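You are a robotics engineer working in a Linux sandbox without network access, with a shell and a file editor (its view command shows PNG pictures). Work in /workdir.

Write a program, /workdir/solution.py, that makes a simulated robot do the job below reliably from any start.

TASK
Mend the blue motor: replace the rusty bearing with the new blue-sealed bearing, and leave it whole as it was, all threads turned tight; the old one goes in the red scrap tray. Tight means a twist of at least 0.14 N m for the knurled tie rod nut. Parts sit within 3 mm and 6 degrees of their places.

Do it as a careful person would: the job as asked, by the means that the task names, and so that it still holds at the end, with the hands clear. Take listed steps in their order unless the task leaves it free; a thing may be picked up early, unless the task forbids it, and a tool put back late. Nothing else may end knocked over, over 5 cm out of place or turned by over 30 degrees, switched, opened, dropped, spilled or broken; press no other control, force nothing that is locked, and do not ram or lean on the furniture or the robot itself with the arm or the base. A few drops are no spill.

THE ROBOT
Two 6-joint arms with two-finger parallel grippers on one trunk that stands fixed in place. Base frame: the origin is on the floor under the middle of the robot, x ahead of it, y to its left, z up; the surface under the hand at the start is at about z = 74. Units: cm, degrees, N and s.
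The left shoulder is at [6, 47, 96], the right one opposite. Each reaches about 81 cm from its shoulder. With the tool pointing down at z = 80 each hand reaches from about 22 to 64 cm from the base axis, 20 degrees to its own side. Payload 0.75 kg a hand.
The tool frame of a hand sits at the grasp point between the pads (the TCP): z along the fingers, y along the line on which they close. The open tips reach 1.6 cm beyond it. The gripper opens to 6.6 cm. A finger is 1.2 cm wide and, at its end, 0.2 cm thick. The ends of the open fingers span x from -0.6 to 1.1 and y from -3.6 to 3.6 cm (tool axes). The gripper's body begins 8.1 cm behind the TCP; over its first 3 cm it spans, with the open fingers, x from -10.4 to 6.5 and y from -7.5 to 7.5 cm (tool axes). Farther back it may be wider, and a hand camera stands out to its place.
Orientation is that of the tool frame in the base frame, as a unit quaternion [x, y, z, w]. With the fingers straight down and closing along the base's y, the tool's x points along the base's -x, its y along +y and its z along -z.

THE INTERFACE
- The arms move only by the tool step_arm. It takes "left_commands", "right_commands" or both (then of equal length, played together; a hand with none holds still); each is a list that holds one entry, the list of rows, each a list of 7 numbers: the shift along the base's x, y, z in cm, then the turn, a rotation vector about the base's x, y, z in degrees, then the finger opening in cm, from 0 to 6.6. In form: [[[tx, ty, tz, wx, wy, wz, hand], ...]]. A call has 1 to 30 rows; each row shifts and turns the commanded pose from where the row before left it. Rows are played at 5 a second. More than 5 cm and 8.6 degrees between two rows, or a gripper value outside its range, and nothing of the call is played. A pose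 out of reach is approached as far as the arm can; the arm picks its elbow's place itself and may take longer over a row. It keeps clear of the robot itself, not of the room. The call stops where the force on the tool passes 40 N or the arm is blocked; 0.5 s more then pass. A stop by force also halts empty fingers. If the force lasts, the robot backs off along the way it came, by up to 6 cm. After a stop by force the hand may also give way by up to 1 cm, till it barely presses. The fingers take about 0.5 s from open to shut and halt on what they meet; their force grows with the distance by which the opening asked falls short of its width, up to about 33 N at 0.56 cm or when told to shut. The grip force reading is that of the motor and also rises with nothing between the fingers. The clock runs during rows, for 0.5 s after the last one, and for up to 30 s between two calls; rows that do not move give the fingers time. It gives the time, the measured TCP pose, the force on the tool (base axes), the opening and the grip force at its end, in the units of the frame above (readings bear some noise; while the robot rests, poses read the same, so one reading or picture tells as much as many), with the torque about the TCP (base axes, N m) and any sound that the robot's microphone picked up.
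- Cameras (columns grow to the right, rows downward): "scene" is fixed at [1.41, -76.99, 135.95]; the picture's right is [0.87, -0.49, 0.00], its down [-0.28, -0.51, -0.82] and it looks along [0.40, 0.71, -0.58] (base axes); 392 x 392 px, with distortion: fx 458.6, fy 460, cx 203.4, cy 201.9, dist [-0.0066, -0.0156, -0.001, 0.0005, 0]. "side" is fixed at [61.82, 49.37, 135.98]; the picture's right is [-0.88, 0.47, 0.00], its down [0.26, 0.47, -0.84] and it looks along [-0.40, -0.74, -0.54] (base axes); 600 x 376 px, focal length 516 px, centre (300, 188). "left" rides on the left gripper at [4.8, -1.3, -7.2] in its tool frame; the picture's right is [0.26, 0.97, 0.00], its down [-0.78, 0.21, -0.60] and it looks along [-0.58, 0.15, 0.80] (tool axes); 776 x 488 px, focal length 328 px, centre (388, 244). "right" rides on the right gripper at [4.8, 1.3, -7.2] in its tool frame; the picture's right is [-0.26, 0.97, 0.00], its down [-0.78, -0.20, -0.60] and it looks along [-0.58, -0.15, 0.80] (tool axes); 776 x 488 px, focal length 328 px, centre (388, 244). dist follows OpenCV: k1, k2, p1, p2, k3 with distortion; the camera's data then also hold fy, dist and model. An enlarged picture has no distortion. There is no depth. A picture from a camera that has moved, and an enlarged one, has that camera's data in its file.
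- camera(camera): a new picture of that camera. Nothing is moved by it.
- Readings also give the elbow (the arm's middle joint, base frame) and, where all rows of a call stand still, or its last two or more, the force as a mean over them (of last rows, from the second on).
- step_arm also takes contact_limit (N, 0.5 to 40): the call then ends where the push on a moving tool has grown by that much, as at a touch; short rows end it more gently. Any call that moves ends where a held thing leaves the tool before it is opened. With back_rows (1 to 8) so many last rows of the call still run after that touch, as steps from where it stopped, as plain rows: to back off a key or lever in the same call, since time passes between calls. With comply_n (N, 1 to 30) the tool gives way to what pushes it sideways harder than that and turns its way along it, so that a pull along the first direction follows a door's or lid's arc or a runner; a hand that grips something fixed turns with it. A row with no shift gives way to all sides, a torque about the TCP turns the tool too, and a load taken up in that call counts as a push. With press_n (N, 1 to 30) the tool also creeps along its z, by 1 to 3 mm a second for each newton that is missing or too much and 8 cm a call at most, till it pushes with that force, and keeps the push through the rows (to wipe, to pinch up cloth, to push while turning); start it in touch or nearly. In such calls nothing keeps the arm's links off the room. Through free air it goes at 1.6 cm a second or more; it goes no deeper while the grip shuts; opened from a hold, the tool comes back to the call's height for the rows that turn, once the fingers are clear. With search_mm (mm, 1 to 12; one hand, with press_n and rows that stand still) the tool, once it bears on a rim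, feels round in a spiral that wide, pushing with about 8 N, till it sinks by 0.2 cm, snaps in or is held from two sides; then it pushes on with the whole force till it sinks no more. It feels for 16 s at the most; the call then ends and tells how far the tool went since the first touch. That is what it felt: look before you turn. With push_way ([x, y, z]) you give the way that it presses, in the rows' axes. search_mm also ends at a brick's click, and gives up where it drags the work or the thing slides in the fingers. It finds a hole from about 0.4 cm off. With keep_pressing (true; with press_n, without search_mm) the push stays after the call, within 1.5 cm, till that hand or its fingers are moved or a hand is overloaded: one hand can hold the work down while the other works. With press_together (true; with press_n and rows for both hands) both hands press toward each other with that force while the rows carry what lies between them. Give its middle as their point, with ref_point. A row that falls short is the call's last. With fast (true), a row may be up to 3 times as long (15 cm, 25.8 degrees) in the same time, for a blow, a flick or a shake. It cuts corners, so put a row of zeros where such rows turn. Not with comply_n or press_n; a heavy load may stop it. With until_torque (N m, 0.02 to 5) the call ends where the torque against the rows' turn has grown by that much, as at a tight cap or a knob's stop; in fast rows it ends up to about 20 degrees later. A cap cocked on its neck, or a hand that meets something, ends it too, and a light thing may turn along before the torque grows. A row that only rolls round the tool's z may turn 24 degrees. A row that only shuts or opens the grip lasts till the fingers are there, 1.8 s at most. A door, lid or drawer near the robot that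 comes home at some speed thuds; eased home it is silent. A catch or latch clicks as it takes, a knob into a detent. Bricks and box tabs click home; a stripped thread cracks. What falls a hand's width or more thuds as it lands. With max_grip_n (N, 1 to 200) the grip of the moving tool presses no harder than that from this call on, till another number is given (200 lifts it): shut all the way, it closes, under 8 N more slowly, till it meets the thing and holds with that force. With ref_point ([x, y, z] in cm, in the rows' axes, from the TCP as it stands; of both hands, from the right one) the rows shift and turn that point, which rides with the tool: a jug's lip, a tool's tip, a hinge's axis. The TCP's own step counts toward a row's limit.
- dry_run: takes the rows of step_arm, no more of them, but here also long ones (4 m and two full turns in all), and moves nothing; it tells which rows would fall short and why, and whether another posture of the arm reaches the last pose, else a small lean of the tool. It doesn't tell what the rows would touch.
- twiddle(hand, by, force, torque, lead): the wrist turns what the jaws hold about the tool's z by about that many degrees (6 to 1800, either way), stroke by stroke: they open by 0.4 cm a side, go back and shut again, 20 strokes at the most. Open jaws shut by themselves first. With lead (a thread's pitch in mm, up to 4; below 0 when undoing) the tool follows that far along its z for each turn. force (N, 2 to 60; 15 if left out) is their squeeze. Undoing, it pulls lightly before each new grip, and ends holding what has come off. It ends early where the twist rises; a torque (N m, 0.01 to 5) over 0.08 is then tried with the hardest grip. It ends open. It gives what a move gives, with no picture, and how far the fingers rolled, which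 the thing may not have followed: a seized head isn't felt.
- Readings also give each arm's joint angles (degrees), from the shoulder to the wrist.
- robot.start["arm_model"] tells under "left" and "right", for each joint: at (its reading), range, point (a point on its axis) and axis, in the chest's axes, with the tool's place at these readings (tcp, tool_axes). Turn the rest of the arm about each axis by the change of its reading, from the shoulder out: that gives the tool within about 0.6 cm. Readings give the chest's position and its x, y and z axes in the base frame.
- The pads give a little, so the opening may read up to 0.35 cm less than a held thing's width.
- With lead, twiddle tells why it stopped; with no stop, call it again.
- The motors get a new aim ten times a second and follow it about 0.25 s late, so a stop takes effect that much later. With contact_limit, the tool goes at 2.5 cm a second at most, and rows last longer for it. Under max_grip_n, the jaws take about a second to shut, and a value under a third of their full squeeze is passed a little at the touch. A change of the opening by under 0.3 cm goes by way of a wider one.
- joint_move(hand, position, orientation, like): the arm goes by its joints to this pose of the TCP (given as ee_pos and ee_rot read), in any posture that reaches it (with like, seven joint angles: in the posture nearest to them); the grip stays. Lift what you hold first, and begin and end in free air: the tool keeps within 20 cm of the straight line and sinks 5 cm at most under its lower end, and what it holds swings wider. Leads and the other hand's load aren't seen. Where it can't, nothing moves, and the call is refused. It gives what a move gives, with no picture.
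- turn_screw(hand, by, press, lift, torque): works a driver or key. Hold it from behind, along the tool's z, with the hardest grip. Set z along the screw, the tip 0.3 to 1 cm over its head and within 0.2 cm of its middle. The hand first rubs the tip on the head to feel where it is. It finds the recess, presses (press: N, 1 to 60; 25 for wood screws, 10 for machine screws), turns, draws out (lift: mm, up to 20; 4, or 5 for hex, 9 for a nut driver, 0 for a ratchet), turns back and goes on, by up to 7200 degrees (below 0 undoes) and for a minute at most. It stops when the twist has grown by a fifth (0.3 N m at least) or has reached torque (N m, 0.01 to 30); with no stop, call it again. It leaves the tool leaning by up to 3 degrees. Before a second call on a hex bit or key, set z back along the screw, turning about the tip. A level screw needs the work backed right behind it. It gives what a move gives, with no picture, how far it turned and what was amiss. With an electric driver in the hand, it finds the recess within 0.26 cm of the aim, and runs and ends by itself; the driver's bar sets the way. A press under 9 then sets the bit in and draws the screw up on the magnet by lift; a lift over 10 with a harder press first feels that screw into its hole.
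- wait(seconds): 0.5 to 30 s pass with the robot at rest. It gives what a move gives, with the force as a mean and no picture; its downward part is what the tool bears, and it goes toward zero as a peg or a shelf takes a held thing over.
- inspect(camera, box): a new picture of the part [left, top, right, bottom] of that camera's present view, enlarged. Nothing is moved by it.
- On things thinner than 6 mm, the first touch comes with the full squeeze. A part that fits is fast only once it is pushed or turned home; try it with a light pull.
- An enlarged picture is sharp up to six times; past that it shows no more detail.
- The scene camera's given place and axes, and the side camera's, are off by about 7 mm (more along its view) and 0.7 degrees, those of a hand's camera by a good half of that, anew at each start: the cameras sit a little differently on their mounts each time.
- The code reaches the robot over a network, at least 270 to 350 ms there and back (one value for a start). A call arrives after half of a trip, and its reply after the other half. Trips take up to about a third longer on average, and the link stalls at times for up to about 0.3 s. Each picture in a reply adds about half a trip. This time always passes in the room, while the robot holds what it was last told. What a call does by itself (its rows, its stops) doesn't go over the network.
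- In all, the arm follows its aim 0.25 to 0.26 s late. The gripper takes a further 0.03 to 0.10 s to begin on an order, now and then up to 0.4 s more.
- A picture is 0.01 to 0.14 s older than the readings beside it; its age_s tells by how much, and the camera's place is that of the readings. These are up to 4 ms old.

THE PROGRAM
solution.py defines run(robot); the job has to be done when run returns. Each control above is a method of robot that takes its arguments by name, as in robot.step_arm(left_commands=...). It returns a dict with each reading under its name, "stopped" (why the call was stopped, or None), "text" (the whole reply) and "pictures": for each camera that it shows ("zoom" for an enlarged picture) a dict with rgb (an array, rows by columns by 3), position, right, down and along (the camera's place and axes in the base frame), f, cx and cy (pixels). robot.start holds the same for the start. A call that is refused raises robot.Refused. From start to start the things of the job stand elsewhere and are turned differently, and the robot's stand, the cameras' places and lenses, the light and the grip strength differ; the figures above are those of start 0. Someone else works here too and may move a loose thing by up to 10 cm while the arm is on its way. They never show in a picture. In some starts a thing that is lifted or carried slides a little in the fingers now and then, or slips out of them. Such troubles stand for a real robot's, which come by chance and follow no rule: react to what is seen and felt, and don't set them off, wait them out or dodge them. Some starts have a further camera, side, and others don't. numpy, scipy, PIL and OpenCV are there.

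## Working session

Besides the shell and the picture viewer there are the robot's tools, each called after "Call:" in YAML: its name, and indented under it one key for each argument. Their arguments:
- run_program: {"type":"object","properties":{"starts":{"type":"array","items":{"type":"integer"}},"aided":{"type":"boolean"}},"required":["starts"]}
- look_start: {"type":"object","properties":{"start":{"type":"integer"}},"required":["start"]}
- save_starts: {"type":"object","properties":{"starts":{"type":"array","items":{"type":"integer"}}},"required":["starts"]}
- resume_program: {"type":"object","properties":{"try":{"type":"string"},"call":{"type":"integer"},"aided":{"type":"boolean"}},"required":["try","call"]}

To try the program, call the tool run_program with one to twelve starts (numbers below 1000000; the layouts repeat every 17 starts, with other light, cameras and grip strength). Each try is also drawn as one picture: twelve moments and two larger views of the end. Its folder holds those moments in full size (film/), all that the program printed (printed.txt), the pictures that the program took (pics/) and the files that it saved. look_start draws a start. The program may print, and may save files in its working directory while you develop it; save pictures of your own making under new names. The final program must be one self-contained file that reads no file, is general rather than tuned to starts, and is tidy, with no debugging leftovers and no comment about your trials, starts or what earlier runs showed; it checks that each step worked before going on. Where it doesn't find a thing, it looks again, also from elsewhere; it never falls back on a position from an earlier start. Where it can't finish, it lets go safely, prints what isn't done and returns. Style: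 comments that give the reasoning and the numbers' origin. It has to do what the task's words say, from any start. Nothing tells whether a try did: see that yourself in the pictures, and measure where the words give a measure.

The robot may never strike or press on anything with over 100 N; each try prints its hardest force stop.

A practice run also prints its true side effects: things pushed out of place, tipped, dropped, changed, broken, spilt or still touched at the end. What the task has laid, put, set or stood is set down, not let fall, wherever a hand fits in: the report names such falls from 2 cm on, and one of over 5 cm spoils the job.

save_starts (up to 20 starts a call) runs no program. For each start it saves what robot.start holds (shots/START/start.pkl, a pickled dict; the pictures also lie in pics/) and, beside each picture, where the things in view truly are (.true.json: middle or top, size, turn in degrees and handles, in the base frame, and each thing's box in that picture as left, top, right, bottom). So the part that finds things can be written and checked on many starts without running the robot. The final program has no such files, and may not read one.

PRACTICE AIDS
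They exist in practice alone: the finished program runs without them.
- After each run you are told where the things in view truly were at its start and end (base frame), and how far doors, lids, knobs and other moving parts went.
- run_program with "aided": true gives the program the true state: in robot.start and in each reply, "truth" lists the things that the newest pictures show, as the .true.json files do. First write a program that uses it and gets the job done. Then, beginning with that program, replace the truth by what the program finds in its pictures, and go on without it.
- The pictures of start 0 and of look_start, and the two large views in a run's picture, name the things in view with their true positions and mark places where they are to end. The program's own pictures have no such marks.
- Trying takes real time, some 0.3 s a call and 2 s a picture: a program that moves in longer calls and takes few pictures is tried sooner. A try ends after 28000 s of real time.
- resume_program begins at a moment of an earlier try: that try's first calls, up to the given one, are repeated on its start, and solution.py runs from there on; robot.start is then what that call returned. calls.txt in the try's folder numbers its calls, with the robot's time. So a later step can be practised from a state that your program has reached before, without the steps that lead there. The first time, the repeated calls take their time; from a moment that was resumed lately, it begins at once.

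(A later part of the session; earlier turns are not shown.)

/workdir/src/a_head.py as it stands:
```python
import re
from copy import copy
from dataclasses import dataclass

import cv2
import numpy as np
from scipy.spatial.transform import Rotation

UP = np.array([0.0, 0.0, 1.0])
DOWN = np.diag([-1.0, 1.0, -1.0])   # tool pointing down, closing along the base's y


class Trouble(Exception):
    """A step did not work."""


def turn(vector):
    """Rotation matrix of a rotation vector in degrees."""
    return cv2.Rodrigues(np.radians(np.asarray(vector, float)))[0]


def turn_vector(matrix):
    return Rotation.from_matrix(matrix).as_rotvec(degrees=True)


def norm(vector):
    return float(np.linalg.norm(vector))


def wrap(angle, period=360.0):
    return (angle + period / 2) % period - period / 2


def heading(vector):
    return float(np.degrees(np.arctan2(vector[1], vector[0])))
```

Call:
run_program:
  starts: [2,5,0]
  aided: true

```text
start 2: the program ran to its end; ended at 185 s after 96 calls; force stops 0; side effects: none; picture: runs/020_start2/film.png
truly, at the start (base frame, cm): blue-sealed bearing middle [38.3, 0.1, 74.5], turned 3.0 degrees; end shield middle [37.0, 15.0, 85.0], turned -90.0 degrees; knurled tie rod nut middle [37.0, 19.5, 85.6], turned -90.0 degrees; knurled tie rod nut middle [37.0, 10.5, 85.6], turned -90.0 degrees; cream fan middle [37.0, 15.0, 88.3], turned -90.0 degrees; blue fan cowl middle [37.0, 15.0, 87.5], turned -90.0 degrees; scrap top [33.8, -16.3, 74.4], turned -65.0 degrees; red scrap tray middle [33.8, -16.3, 75.5], turned -65.0 degrees
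truly, at the end (base frame, cm): blue-sealed bearing middle [38.3, 0.1, 74.5], turned 3.0 degrees; end shield middle [37.0, 15.0, 85.0], turned -90.0 degrees; knurled tie rod nut middle [37.0, 19.5, 85.6], turned -90.0 degrees; knurled tie rod nut middle [37.0, 10.5, 85.6], turned -90.0 degrees; cream fan middle [33.2, 33.0, 75.3], turned -58.0 degrees; blue fan cowl middle [47.2, 31.0, 77.9], turned -58.0 degrees; rusty bearing middle [37.0, 15.0, 84.9], turned -90.0 degrees; scrap top [33.8, -16.3, 74.4], turned -65.0 degrees; red scrap tray middle [33.8, -16.3, 75.5], turned -65.0 degrees
CRASH le "hook", line 57, in g
  File "solution.py", line 954, in approach
    self.search(part)
    ~~~~~~~~~~~^^^^^^
  File "hook", line 57, in g
  File "solution.py", line 907, in search
    raise Trouble(f"the {part.shape.name} is nowhere to be seen")
<run_path>.Trouble: the nut is nowhere to be seen

start 5: the program ran to its end; ended at 544 s after 238 calls; force stops 0; side effects: none; picture: runs/020_start5/film.png
truly, at the start (base frame, cm): blue-sealed bearing middle [30.8, -3.1, 74.5], turned 103.0 degrees; end shield middle [37.0, 10.0, 85.0], turned -90.0 degrees; knurled tie rod nut middle [37.0, 14.5, 85.6], turned -90.0 degrees; knurled tie rod nut middle [37.0, 5.5, 85.6], turned -90.0 degrees; cream fan middle [37.0, 10.0, 88.3], turned -90.0 degrees; blue fan cowl middle [37.0, 10.0, 87.5], turned -90.0 degrees; scrap top [33.7, -24.9, 74.4], turned -69.0 degrees; red scrap tray middle [33.7, -24.9, 75.5], turned -69.0 degrees; leaflet middle [65.5, -3.4, 87.3], turned -80.0 degrees
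truly, at the end (base frame, cm): blue-sealed bearing middle [37.0, 10.0, 84.9], turned 43.0 degrees; end shield middle [34.8, 39.4, 75.0], turned -60.0 degrees; knurled tie rod nut middle [50.6, 21.7, 75.0], turned -9.0 degrees; knurled tie rod nut middle [52.5, 29.4, 75.0], turned -49.0 degrees; cream fan middle [40.6, 27.7, 75.3], turned -46.0 degrees; blue fan cowl middle [26.7, 25.6, 77.9], turned -91.0 degrees; rusty bearing middle [33.9, -25.1, 74.9], turned -13.0 degrees; scrap top [33.7, -24.8, 74.4], turned -69.0 degrees; red scrap tray middle [33.7, -24.8, 75.5], turned -69.0 degrees; leaflet middle [65.5, -3.4, 87.3], turned -80.0 degrees
CRASH ~~~^^
  File "solution.py", line 1170, in work
    self.fit(part)
    ~~~~~~~~^^^^^^
  File "hook", line 57, in g
  File "solution.py", line 1102, in fit
    raise Trouble(f"the {part.shape.name} is {norm(miss.place):.2f} cm off its seat")
<run_path>.Trouble: the new bearing is 0.41 cm off its seat

start 0: the program ran to its end; ended at 535 s after 240 calls; force stops 0; side effects: none; picture: runs/020_start0/film.png
truly, at the start (base frame, cm): blue-sealed bearing middle [46.6, -11.8, 74.5], turned -38.0 degrees; end shield middle [37.0, 0.0, 85.0], turned -90.0 degrees; cream fan middle [37.0, 0.0, 88.3], turned -90.0 degrees; blue fan cowl middle [37.0, 0.0, 87.5], turned -90.0 degrees; scrap top [32.5, -24.0, 74.4], turned 73.0 degrees; red scrap tray middle [32.5, -24.0, 75.5], turned 73.0 degrees; leaflet middle [64.3, -22.3, 87.3], turned -95.0 degrees
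truly, at the end (base frame, cm): blue-sealed bearing middle [46.6, -11.8, 74.5], turned -38.0 degrees; end shield middle [31.0, 31.8, 75.0], turned -64.0 degrees; knurled tie rod nut middle [40.9, 27.9, 75.0], turned -78.0 degrees; knurled tie rod nut middle [49.0, -19.7, 75.0], turned -60.0 degrees; cream fan middle [32.9, 18.1, 75.3], turned -108.0 degrees; blue fan cowl middle [47.2, 16.0, 77.9], turned -63.0 degrees; rusty bearing middle [23.5, 13.4, 74.5], turned 153.0 degrees; scrap top [32.5, -24.0, 74.4], turned 73.0 degrees; red scrap tray middle [32.5, -24.0, 75.5], turned 73.0 degrees; leaflet middle [64.3, -22.3, 87.3], turned -95.0 degrees
CRASH ^^^^^^^^^^^^^^^^^^^^^^^^^^^^^^^^^^^^^^^^
  File "solution.py", line 183, in move
    raise Trouble(f"the {self.side} arm was stopped: {self.stopped}")
<run_path>.Trouble: the left arm was stopped: stopped in row 6 (left hand): the held thing left the tool; the commanded pose is now the measured one
```

```bash
cd /workdir && ls && wc -l src/* dev/* && cat src/a_head.py src/b_arm.py src/c_view.py
```

```text
dev
pics
runs
shots
solution.py
src
start0
     35 src/a_head.py
    159 src/b_arm.py
    113 src/c_view.py
    130 src/d_fit.py
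    117 src/e_shapes.py
     79 src/f_hand.py
     77 src/g_bench.py
    459 src/h_job.py
      0 dev/__pycache__
     35 dev/base0.py
    134 dev/base1.py
      4 dev/build.py
     33 dev/cal1.py
     51 dev/cal2.py
     13 dev/cal3.py
     15 dev/cal4.py
     17 dev/cal5.py
     60 dev/ex.py
     32 dev/exp1.py
     46 dev/fing.py
     22 dev/fr1.py
     10 dev/fr2.py
     87 dev/hook.py
     24 dev/kin0.py
     31 dev/lib.py
     28 dev/mod1.py
     15 dev/mont.py
     29 dev/pfit.py
     15 dev/plot.py
     27 dev/spy.py
     31 dev/vis0.py
   1928 totalwc: dev/__pycache__: Is a directory
```

```bash
cd /workdir && cat src/d_fit.py src/e_shapes.py
```

```text
ANY = np.zeros(3)
BRIGHT = np.ones(3) / 3 ** 0.5
BLUE = np.array([-0.6, 0.0, 0.8])
YELLOW = np.array([0.55, 0.25, -0.8])
NEAR, FAR, BOTH = 1, -1, 0
CLEAR_EDGE = 5.0


def circle(radius, height, count):
    angles = (np.arange(count) + 0.25) * 2 * np.pi / count
    return np.c_[radius * np.cos(angles), radius * np.sin(angles), np.full(count, float(height))]


def ring(radius, height, contrast=ANY, half=BOTH, count=48, middle=(0.0, 0.0)):
    """A level circular edge; contrast is the change of colour across it, going outward."""
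    out = circle(1.0, 0.0, count)
    return np.c_[out * radius + [*middle, height], np.cross(UP, out), out, np.tile([*contrast, half], (count, 1))]


def line(start, end, out, contrast=ANY, count=6):
    """A straight edge; contrast is the change of colour across it, going the way of out."""
    start, end = np.array(start, float), np.array(end, float)
    rest = np.r_[(end - start) / norm(end - start), out, contrast, BOTH]
    return np.c_[np.linspace(start, end, count), np.tile(rest, (count, 1))]


def spokes(inner, outer, width, height, contrast, angles, count=6):
    """Both edges of the tops of radial bars."""
    edges = np.vstack([line([inner, side * width / 2, height], [outer, side * width / 2, height], [0, side, 0],
                            contrast, count) for side in (-1, 1)])
    return np.vstack([np.c_[(edges[:, :9].reshape(-1, 3) @ turn(UP * angle).T).reshape(-1, 9), edges[:, 9:]]
                      for angle in angles])


def hidden(points, eye, solids):
    """Which points lie behind one of the upright cylinders (radius, foot, top) on the part's axis."""
    behind = np.zeros(len(points), bool)
    way = eye - points
    for radius, foot, top in solids:
        ends = np.sort((np.array([foot + 0.02, top - 0.02]) - points[:, 2:]) / way[:, 2:], axis=1).clip(0.0, 1.0)
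        nearest = -np.sum(points[:, :2] * way[:, :2], axis=1) / np.sum(way[:, :2] ** 2, axis=1)
        nearest = points[:, :2] + way[:, :2] * nearest.clip(ends[:, 0], ends[:, 1])[:, None]
        behind |= (ends[:, 1] > ends[:, 0]) & (np.linalg.norm(nearest, axis=1) < radius)
    return behind


def edges_in_view(view, edges, solids, pose):
    """The edge points that the picture should show: place, pixel, normal in the picture, contrast."""
    points = pose.at(edges[:, :3])
    pixels = view.project(points)
    along = view.project(points + 0.01 * edges[:, 3:6] @ pose.rot.T) - pixels
    out = view.project(points + 0.01 * edges[:, 6:9] @ pose.rot.T) - pixels
    normals = along[:, ::-1] * [1.0, -1.0] / np.maximum(np.linalg.norm(along, axis=1), 1e-9)[:, None]
    normals *= np.sign(np.sum(normals * out, axis=1))[:, None]
    eye = pose.inverse().at(view.place)
    facing = np.sum((eye - edges[:, :3]) * edges[:, 6:9], axis=1) * edges[:, 12] >= 0
    seen = facing & view.shows(pixels) & ~hidden(edges[:, :3], eye, solids)
    return points[seen], pixels[seen], normals[seen], edges[seen, 9:12]


def fit_edges(view, edges, solids, guess, tilt_doubt, yaw_doubt=5.0, first_reach=0.25, grain=0.012):
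    """Pull a model's edges onto the picture's. The quality is the share of them that met one."""
    pose = Pose(guess.place, guess.rot, 0.0)
    scale = view.f / max((pose.at(edges[:, :3].mean(axis=0)) - view.place) @ view.axes[2], 3.0)
    noise = max(0.5, grain * scale)
    image = view.blurred(round(float(np.clip(noise, 0.8, 3.0)), 1))
    doubts = np.array([1.0, 1.0, 1.0, tilt_doubt, tilt_doubt, yaw_doubt])
    for reach in np.geomspace(first_reach, 0.04 + 2 * grain, 7):
        points, pixels, normals, contrasts = edges_in_view(view, edges, solids, pose)
        if len(points) < 20:
            return Pose(pose.place, pose.rot, 0.0)
        offsets, strengths = find_edges(image, pixels, normals, contrasts, max(2.0, reach * scale))
        strengths *= max(1.0, min(noise, 3.0))
        depths = (points - view.place) @ view.axes[2]
        sideways = np.sum(normals * (pixels - view.centre), axis=1) / view.f
        slopes = np.c_[normals, -sideways] @ view.axes * (view.f / depths)[:, None]
        jacobian = np.c_[slopes, np.radians(np.cross(points - pose.place, slopes))]
        drift = np.r_[pose.place - guess.place, turn_vector(pose.rot @ guess.rot.T)]
        step = np.zeros(6)
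        for width in np.geomspace(max(noise, 0.4 * reach * scale), max(noise, 0.12 * reach * scale), 5):
            weights = np.clip(strengths / CLEAR_EDGE, 0.0, 1.0) / (1 + ((offsets - jacobian @ step) / width) ** 2) ** 2
            weights *= 30.0 / len(points) / noise ** 2
            step = np.linalg.solve(jacobian.T @ (jacobian * weights[:, None]) + np.diag(doubts ** -2),
                                   jacobian.T @ (weights * offsets) - drift / doubts ** 2)
        met = (np.abs(offsets - jacobian @ step) < 1.6 * noise) & (strengths > 0.4 * CLEAR_EDGE)
        pose = Pose(pose.place + step[:3], turn(step[3:]) @ pose.rot, met.sum() / max(len(met), 0.3 * len(edges)))
    return pose


def best_spin(view, marks, solids, pose, angles):
    """The turn about its own axis that lays a part's marks on the picture's edges."""
    def clearness(angle):
        _, pixels, normals, contrasts = edges_in_view(view, marks, solids, pose.spun(angle))
        if not len(pixels):
            return 0.0
        return np.clip(find_edges(view.blurred(0.8), pixels, normals, contrasts, 1.0)[1], 0.0, 2 * CLEAR_EDGE).sum()
    return pose.spun(max(angles, key=clearness))


def finger_edges(width):
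    """The outline of both fingers as the hand's camera sees it, in the tool frame."""
    edges = []
    for side in (-1, 1):
        pad = side * (width / 2 + 0.01)
        near, far, back = np.array([[0.837, pad, 1.6], [-0.109, pad, 1.6], [0.837, pad + side * 0.223, 1.6]])
        up_pad, up_back = np.array([[-0.338, side * 0.088, -1.0], [0.209, side * 0.415, -1.0]])
        edges += [line(0.85 * near + 0.15 * far, 0.15 * near + 0.85 * far, [0, -side * 0.7, 0.7], BRIGHT, 8),
                  line(far + 0.1 * up_pad, far + 2.5 * up_pad, [-0.7, -side * 0.7, 0], BRIGHT, 14),
                  line(back + 0.1 * up_back, back + 1.6 * up_back, [0.7, side * 0.7, 0], BRIGHT, 12)]
    return np.vstack(edges)


def finger_corners(width, side):
    """Corners of a convex body round one finger, in the tool frame."""
    corners = [(0.9, -0.03, 1.66), (-0.17, -0.03, 1.66), (0.9, 0.28, 1.66), (-0.17, 0.28, 1.66),
               (1.9, 0.3, -3.0), (-1.75, 0.3, -3.0), (1.9, 2.3, -3.0), (-1.75, 2.3, -3.0),
               (2.0, 5.5, -5.5), (-4.0, 5.5, -5.5), (-3.6, 0.45, -6.5)]
    return np.array([(x, side * (width / 2 + y), z) for x, y, z in corners])


def find_camera(picture, stated, width):
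    """Where the hand's camera truly sits in the tool frame, from the fingers in its picture."""
    view, edges = View(picture, stated), finger_edges(width)
    view.rgb = np.clip(view.rgb.max(axis=2, keepdims=True), 35.0, 90.0).repeat(3, axis=2)
    places = grid(np.zeros(3), [1.5, 1.2, 1.8], 0.1)
    across = 0.15 * edges[:, 6:9]
    score = scan([view], -BRIGHT, edges[:, :3] - across, edges[:, :3] + across, places)
    fingers = fit_edges(view, edges, [], Pose(places[np.argmax(score)]), 0.2, 0.2, 0.15)
    camera = fingers.inverse() @ stated
    return Pose(camera.place, camera.rot, fingers.quality)
@dataclass(eq=False)
class Shape:
    name: str
    radius: float
    height: float
    tone: tuple                  # weights of the colours' logarithms that make it stand out by 1 or more
    outline: tuple               # pairs of points, just inside and just outside
    spins: tuple = (0.0,)        # turns at which the outline is tried
    rim: np.ndarray = None       # the edges that are fitted first
    details: np.ndarray = None   # the other round edges
    marks: np.ndarray = None     # the edges that show its turn
    period: float = 0.0          # the marks repeat after so many degrees
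    solids: tuple = ()           # what hides edges
    grain: float = 0.012         # how rough its edges are
    width: float = 0.0           # the opening read when it is held
    tip: float = 0.0             # height of the fingertips over its foot when it is held
    bite: float = 0.33           # the tool's x on its axis: the middle of the pads
    entry: float = 0.0           # height over its seat at which its foot meets the motor
    play: float = 0.2            # how far off its seat's axis it may come and still enter
    clicks: bool = False

    def grasp(self, yaw, lean):
        """The tool in the part's frame. It leans only about the closing line, so the pads lie flat."""
        rot = turn(UP * yaw) @ turn([0.0, -lean, 0.0]) @ DOWN
        bite = rot @ [self.bite, 0.0, 1.1]
        lowest = min(rot[2] @ [x, 0.0, 1.6] for x in (-0.11, 0.84))
        return Pose([-bite[0], -bite[1], self.tip - lowest], rot)


def round_outline(*rings, count=16):
    return tuple(np.vstack([circle(ring_[k], ring_[2], count) for ring_ in rings]) for k in (0, 1))


def straight_outline(corners, margin, count):
    """Pairs of points along the sides between these corners, which run anticlockwise round a flat face."""
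    corners, pairs = np.array(corners, float), []
    normal = np.cross(corners[1] - corners[0], corners[2] - corners[1])
    for start, end in zip(corners, corners[1:]):
        out = np.cross(end - start, normal)
        points = start + np.linspace(0.15, 0.85, count)[:, None] * (end - start)
        pairs.append([points - margin * out / norm(out), points + margin * out / norm(out)])
    return tuple(np.concatenate(pairs, axis=1))


COWL = Shape(
    "cowl", 6.15, 7.8, (-1.7, 0.0, 1.7), round_outline((5.5, 6.7, 6.4)),
    rim=ring(6.0, 6.46, -BLUE, FAR),
    details=np.vstack([ring(4.96, 6.24, BLUE, NEAR)]
                      + [ring(radius - 0.116, 6.5, BLUE, NEAR, 36) for radius in (2.32, 3.015, 3.71, 4.405)]
                      + [ring(radius + 0.116, 6.5, -BLUE, FAR, 36) for radius in (2.32, 3.015, 3.71, 4.405)]),
    marks=spokes(2.67, 4.06, 0.26, 6.5, -BLUE, range(0, 360, 30), 3), period=30.0, solids=((1.65, 6.3, 7.8),),
    width=3.28, tip=6.65, entry=6.0, clicks=True)
FAN = Shape(
    "fan", 4.8, 2.7, (3.0, 3.0, -6.0), round_outline((4.2, 5.4, 0.3)),
    rim=np.vstack([ring(4.77, 0.33, -YELLOW, FAR), ring(4.77, 0.12, -YELLOW, NEAR)]),
    details=np.vstack([ring(1.185, 2.65, ANY, FAR, 24), ring(1.2, 2.65, -BRIGHT, NEAR, 24)]),
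    marks=spokes(2.3, 4.4, 0.19, 1.4, -BRIGHT, range(0, 360, 45)), period=45.0, solids=((1.15, 0.0, 2.6),),
    width=2.23, tip=1.55, entry=2.1, clicks=True)
NUT = Shape(
    "nut", 1.1, 2.05, (-2.5, 5.0, -2.5), round_outline((0.7, 1.5, 1.9), count=12),
    rim=np.vstack([ring(1.075, 1.96, -YELLOW, FAR, 71), ring(1.075, 0.96, -YELLOW, NEAR, 71)]),
    details=np.vstack([ring(0.317, 2.0, ANY, BOTH, 36), ring(1.045, 2.0, ANY, NEAR, 71)]), grain=0.025,
    width=2.07, tip=0.75, bite=0.1, entry=1.35, play=0.12)
SHIELD = Shape(
    "end shield", 5.6, 2.0, (2.0, 2.0, 2.0), round_outline((5.2, 6.0, 0.55), (1.3, 0.4, 1.9)),
    rim=np.vstack([ring(5.62, 0.58, ANY, FAR), ring(5.62, 0.0, ANY, NEAR)]),
    details=np.vstack([ring(2.088, 1.93, ANY, FAR), ring(2.0, 1.93, ANY, NEAR), ring(0.767, 1.93, BRIGHT, NEAR, 24)]),
    marks=np.vstack([spokes(2.5, 4.8, 0.345, 0.65, BRIGHT, (50, 90, 130, 230, 270, 310))]
                    + [ring(0.333, 0.58, BRIGHT, count=12, middle=(x, 0.0)) for x in (-4.5, 4.5)]),
    period=180.0, solids=((1.95, 0.0, 1.85),), width=4.12, tip=0.85, entry=5.0)
OLD_BEARING = Shape(
    "rusty bearing", 1.6, 1.0, (3.0, -3.0, 0.0), round_outline((1.15, 2.1, 0.9), (1.15, 0.2, 0.9), count=12),
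    rim=np.vstack([ring(1.6, 0.93, ANY, FAR), ring(1.6, 0.0, ANY, NEAR)]),
    details=np.vstack([ring(1.4, 0.9, BRIGHT), ring(0.837, 0.9, -BRIGHT), ring(0.603, 0.9, ANY, NEAR)]),
    width=3.04, tip=0.2, entry=4.6)
NEW_BEARING = Shape(
    "new bearing", 1.6, 1.0, (-1.25, -1.25, 2.5), round_outline((1.1, 1.8, 0.9), (1.1, 0.4, 0.9), count=12),
    rim=np.vstack([ring(1.372, 0.88, -BLUE), ring(0.85, 0.88, BLUE)]),
    details=np.vstack([ring(1.6, 0.93, ANY, FAR), ring(1.6, 0.0, ANY, NEAR), ring(0.6, 0.88, ANY, NEAR)]),
    width=3.04, tip=0.2, entry=4.6)
TRAY = Shape(
    "scrap tray", 7.8, 3.0, (1.3, -1.3, 0.0),
    straight_outline([(6, 5, 3), (-6, 5, 3), (-6, -5, 3), (6, -5, 3), (6, 5, 3)], 0.9, 4), tuple(range(0, 180, 12)))
MOTOR = Shape("motor", 9.5, 17.4, (-1.7, 0.0, 1.7),
              round_outline((4.5, 8.0, 16.0), (4.5, 8.0, 11.0), (4.5, 8.5, 5.0), count=12))
LEAFLET = Shape(
    "leaflet", 23.0, 26.5, (3.2, 1.5, -2.2),
    straight_outline([(5.5, 21, 26.5), (-9.4, 21, 0), (-9.4, -21, 0), (5.5, -21, 26.5)], 1.8, 8), tuple(range(-36, 37, 4)))


def spot(views, shape, places):
    """The place and turn at which a shape's outline stands out most."""
    best = Pose(places[0], quality=0.0)
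    for spin in shape.spins:
        rot = turn(UP * spin)
        score = scan(views, shape.tone, shape.outline[0] @ rot.T, shape.outline[1] @ rot.T, places)
        if score.max() > best.quality:
            best = Pose(places[np.argmax(score)], rot, float(score.max()))
    return best


def scan_step(shape):
    return norm(shape.outline[0][0] - shape.outline[1][0]) / 3


def fit_shape(view, shape, guess, tilt_doubt, spin_doubt, solids=()):
    """A part's pose from a rough one: first by its rim, then by all its edges."""
    solids = shape.solids + tuple(solids)
    rough = fit_edges(view, shape.rim, solids, guess, tilt_doubt, 0.1, 1.5 * scan_step(shape), 2 * shape.grain)
    edges = np.vstack([shape.rim, shape.details])
    pose = fit_edges(view, edges, solids, Pose(rough.place, guess.rot if tilt_doubt < 1 else rough.rot),
                     tilt_doubt, 0.1, 0.25, shape.grain)
    if shape.period:
        reach = min(spin_doubt, shape.period / 2)
        pose = best_spin(view, shape.marks, solids, pose, np.arange(-reach, reach, 1.5))
        pose = fit_edges(view, np.vstack([edges, shape.marks]), solids, pose, tilt_doubt, 3.0, 0.15, shape.grain)
    return pose
```

```bash
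cd /workdir && cat src/f_hand.py src/g_bench.py
```

```text
WRIST = 19.97
EASY_REACH, FULL_REACH = 59.2, 60.2
BODY = np.array([(x, y, -8.1) for x in np.linspace(-10.4, 6.5, 6) for y in np.linspace(-7.5, 7.5, 6)]
                + [(x, y, -6.3) for x in (3.5, 6.5) for y in (-3.5, 0.0, 3.5)])


class Hand(Arm):
    """An arm with its camera. Its poses are levelled: the slant of its readings is taken out."""

    def __init__(self, robot, side):
        super().__init__(robot, side)
        self.slant, self.slant_doubt = np.eye(3), 4.0
        self.first_picture = robot.start["pictures"][side]
        self.stated_camera = self.tool.inverse() @ camera_pose(self.first_picture)
        self.camera = find_camera(self.first_picture, self.stated_camera, self.width)
        self.resting = False
        self.part = self.grasp = None

    @property
    def tool(self):
        return Pose(self.place, self.slant @ self.rot)

    def azimuth(self, place):
        return heading(place - self.chain.shoulder)

    def distance(self, place):
        return norm((place - self.chain.shoulder)[:2])

    def upright(self, place, roll=0.0):
        """The tool pointing down at a place; with no roll, its camera is on the shoulder's side."""
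        return Pose(place, turn(UP * (self.azimuth(place) + roll)) @ DOWN)

    def roll(self, tool):
        return wrap(heading(np.cross(tool.rot[:, 1], UP)) - self.azimuth(tool.place))

    def stretch(self, tool):
        return norm(tool.place - WRIST * self.slant.T @ tool.rot[:, 2] - self.chain.shoulder)

    def corners(self, tool, opening):
        """Points on the outside of the fingers, the gripper's body and the camera."""
        fingers = [(x, side * (opening / 2 + 0.25 + 0.415 * back), 1.6 - back) for side in (-1, 1)
                   for back in (0.0, 1.5, 3.0, 5.0, 7.0) for x in (-0.2 - 0.34 * back, 0.9 + 0.21 * back)]
        return tool.at(np.vstack([fingers, BODY]))

    def go(self, tool, **options):
        """Move to a pose; at the end of its reach the tool leans outward about its tips as far as it must."""
        self.resting = False
        tips = tool.at([0.0, 0.0, 1.6])
        lean = turn(turn(UP * self.azimuth(tips)) @ [0.0, -0.25, 0.0])
        for _ in range(160):
            if self.stretch(tool) <= FULL_REACH:
                return self.move(tool.place, self.slant.T @ tool.rot, **options)
            tool = Pose(tips + lean @ (tool.place - tips), lean @ tool.rot)
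        raise Trouble(f"the {self.side} arm doesn't reach there")

    def view(self, points=None):
        """A new picture, enlarged round these points, without what the fingers hide."""
        camera = self.tool @ self.camera
        size = np.array(np.shape(self.first_picture["rgb"])[1::-1])
        share = 1.0
        if points is not None:
            pixels = View(self.first_picture, camera).project(points).clip(0.0, size)
            share = max(1 / 6, *(np.ptp(pixels, axis=0) / size))
        if share > 0.9:
            picture = self.robot.camera(camera=self.side)["pictures"][self.side]
        else:
            corner = np.clip((pixels.min(axis=0) + pixels.max(axis=0) - share * size) / 2, 0.0, (1 - share) * size)
            box = [int(v) for v in (*corner, *(corner + share * size))]
            picture = self.robot.inspect(camera=self.side, box=box)["pictures"]["zoom"]
        view = View(picture, camera)
        for side in (-1, 1):
            view.cover(self.tool.at(finger_corners(self.width, side)))
        return view

    def level(self, pose):
        """Take out the slant that an upright part seems to have. Gives the part's levelled pose."""
        levelling = pose.levelling()
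        self.slant, self.slant_doubt = levelling @ self.slant, 1.5
        return Pose(self.place + levelling @ (pose.place - self.place), levelling @ pose.rot, pose.quality)
SEEN = 0.45
TABLE = 74.0
PLATFORM_EDGE, PLATFORM_TOP = 18.0, 82.0
MOTOR_BODIES = ((10.0, 0.8), (9.3, 8.5), (6.6, 10.0), (4.8, 12.0), (1.5, 15.0))
SHAFT_TOP = 15.0


class Part:
    """A loose thing and what is known about it."""

    def __init__(self, shape, pose=None, on_motor=False):
        self.shape, self.pose, self.on_motor = shape, pose, on_motor
        self.seat = self.hand = self.slant = None
        self.not_at = []

    def hull(self, margin=0.0, pose=None):
        radius = self.shape.radius + margin
        return (pose or self.pose).at(np.vstack([circle(radius, 0.0, 12), circle(radius, self.shape.height, 12)]))


class Bench:
    """What stands on the table, and where there is room."""

    def __init__(self):
        self.motor = self.leaflet = None
        self.parts, self.views = [], []

    def bodies(self, without=(), motor=True):
        """Upright cylinders (foot, radius, top) round all things but the leaflet."""
        bodies = [(part.pose.place, part.shape.radius, part.pose.place[2] + part.shape.height) for part in self.parts
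                  if part.pose and part not in without and (motor or not part.on_motor)]
        if motor:
            bodies += [(self.motor.place, radius, self.motor.place[2] + top) for radius, top in MOTOR_BODIES]
        return bodies

    def gap(self, points, bodies):
        """How far these points keep from the bodies, the robot's platform and the leaflet's face."""
        gaps = [np.maximum(np.linalg.norm((points - foot)[:, :2], axis=1) - radius, points[:, 2] - top)
                for foot, radius, top in bodies]
        gaps.append(np.maximum(points[:, 0] - PLATFORM_EDGE, points[:, 2] - PLATFORM_TOP))
        if self.leaflet:
            x, y, z = self.leaflet.inverse().at(points).T
            gaps.append(np.maximum(0.49 * z - 0.87 * (x + 10.0), np.abs(y) - 23.0))
        return float(np.min(gaps))

    def clear_height(self, start, end, hanging, radius, without):
        """How high the TCP must be between two places, with a load that hangs so far under it."""
        height, way = TABLE + hanging + 1.5, (end - start)[:2]
        for foot, body_radius, top in self.bodies(without):
            share = np.clip((foot - start)[:2] @ way / max(way @ way, 1e-6), 0.0, 1.0)
            gap = norm((foot - start)[:2] - share * way) - body_radius
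            if gap < 14.0:
                height = max(height, top + 1.5 + (hanging if gap < radius + 1.5 else -5.0))
        return height

    def mask(self, view, without=()):
        """Leave the known things out of a picture."""
        view = copy(view)
        view.open = view.open.copy()
        for foot, radius, top in self.bodies(without):
            if top > foot[2] + 0.9 and radius != MOTOR_BODIES[1][0]:
                view.cover(foot + np.vstack([circle(radius + 0.3, 0.0, 12), circle(radius + 0.3, top - foot[2], 12)]))
        if self.leaflet:
            view.cover(self.leaflet.at([(x, y, z) for y in (-23, 23) for x, z in ((-10, 0), (10, 0), (5, 28))]))
        return view

    def bare(self, place, radius):
        """Whether the overviews showed nothing but table round this place."""
        points = place + np.vstack([circle(ring_, 0.0, int(5 * ring_)) for ring_ in np.arange(0.7, radius, 1.0)])
        bare = np.zeros(len(points), bool)
        for view in self.views:
            image, around = view.blurred(0.8), view.project(grid(self.motor.place, [24, 24, 0], 3.0))
            table = np.median(sample(image, around)[view.shows(around)], axis=0)
            pixels = view.project(points)
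            ratio = np.log((sample(image, pixels) + 12.0) / (table + 12.0))
            bare |= view.shows(pixels) & (np.ptp(ratio, axis=1) < 0.12) & (np.abs(ratio.mean(axis=1)) < 0.45)
        return bare.mean() > 0.97
```

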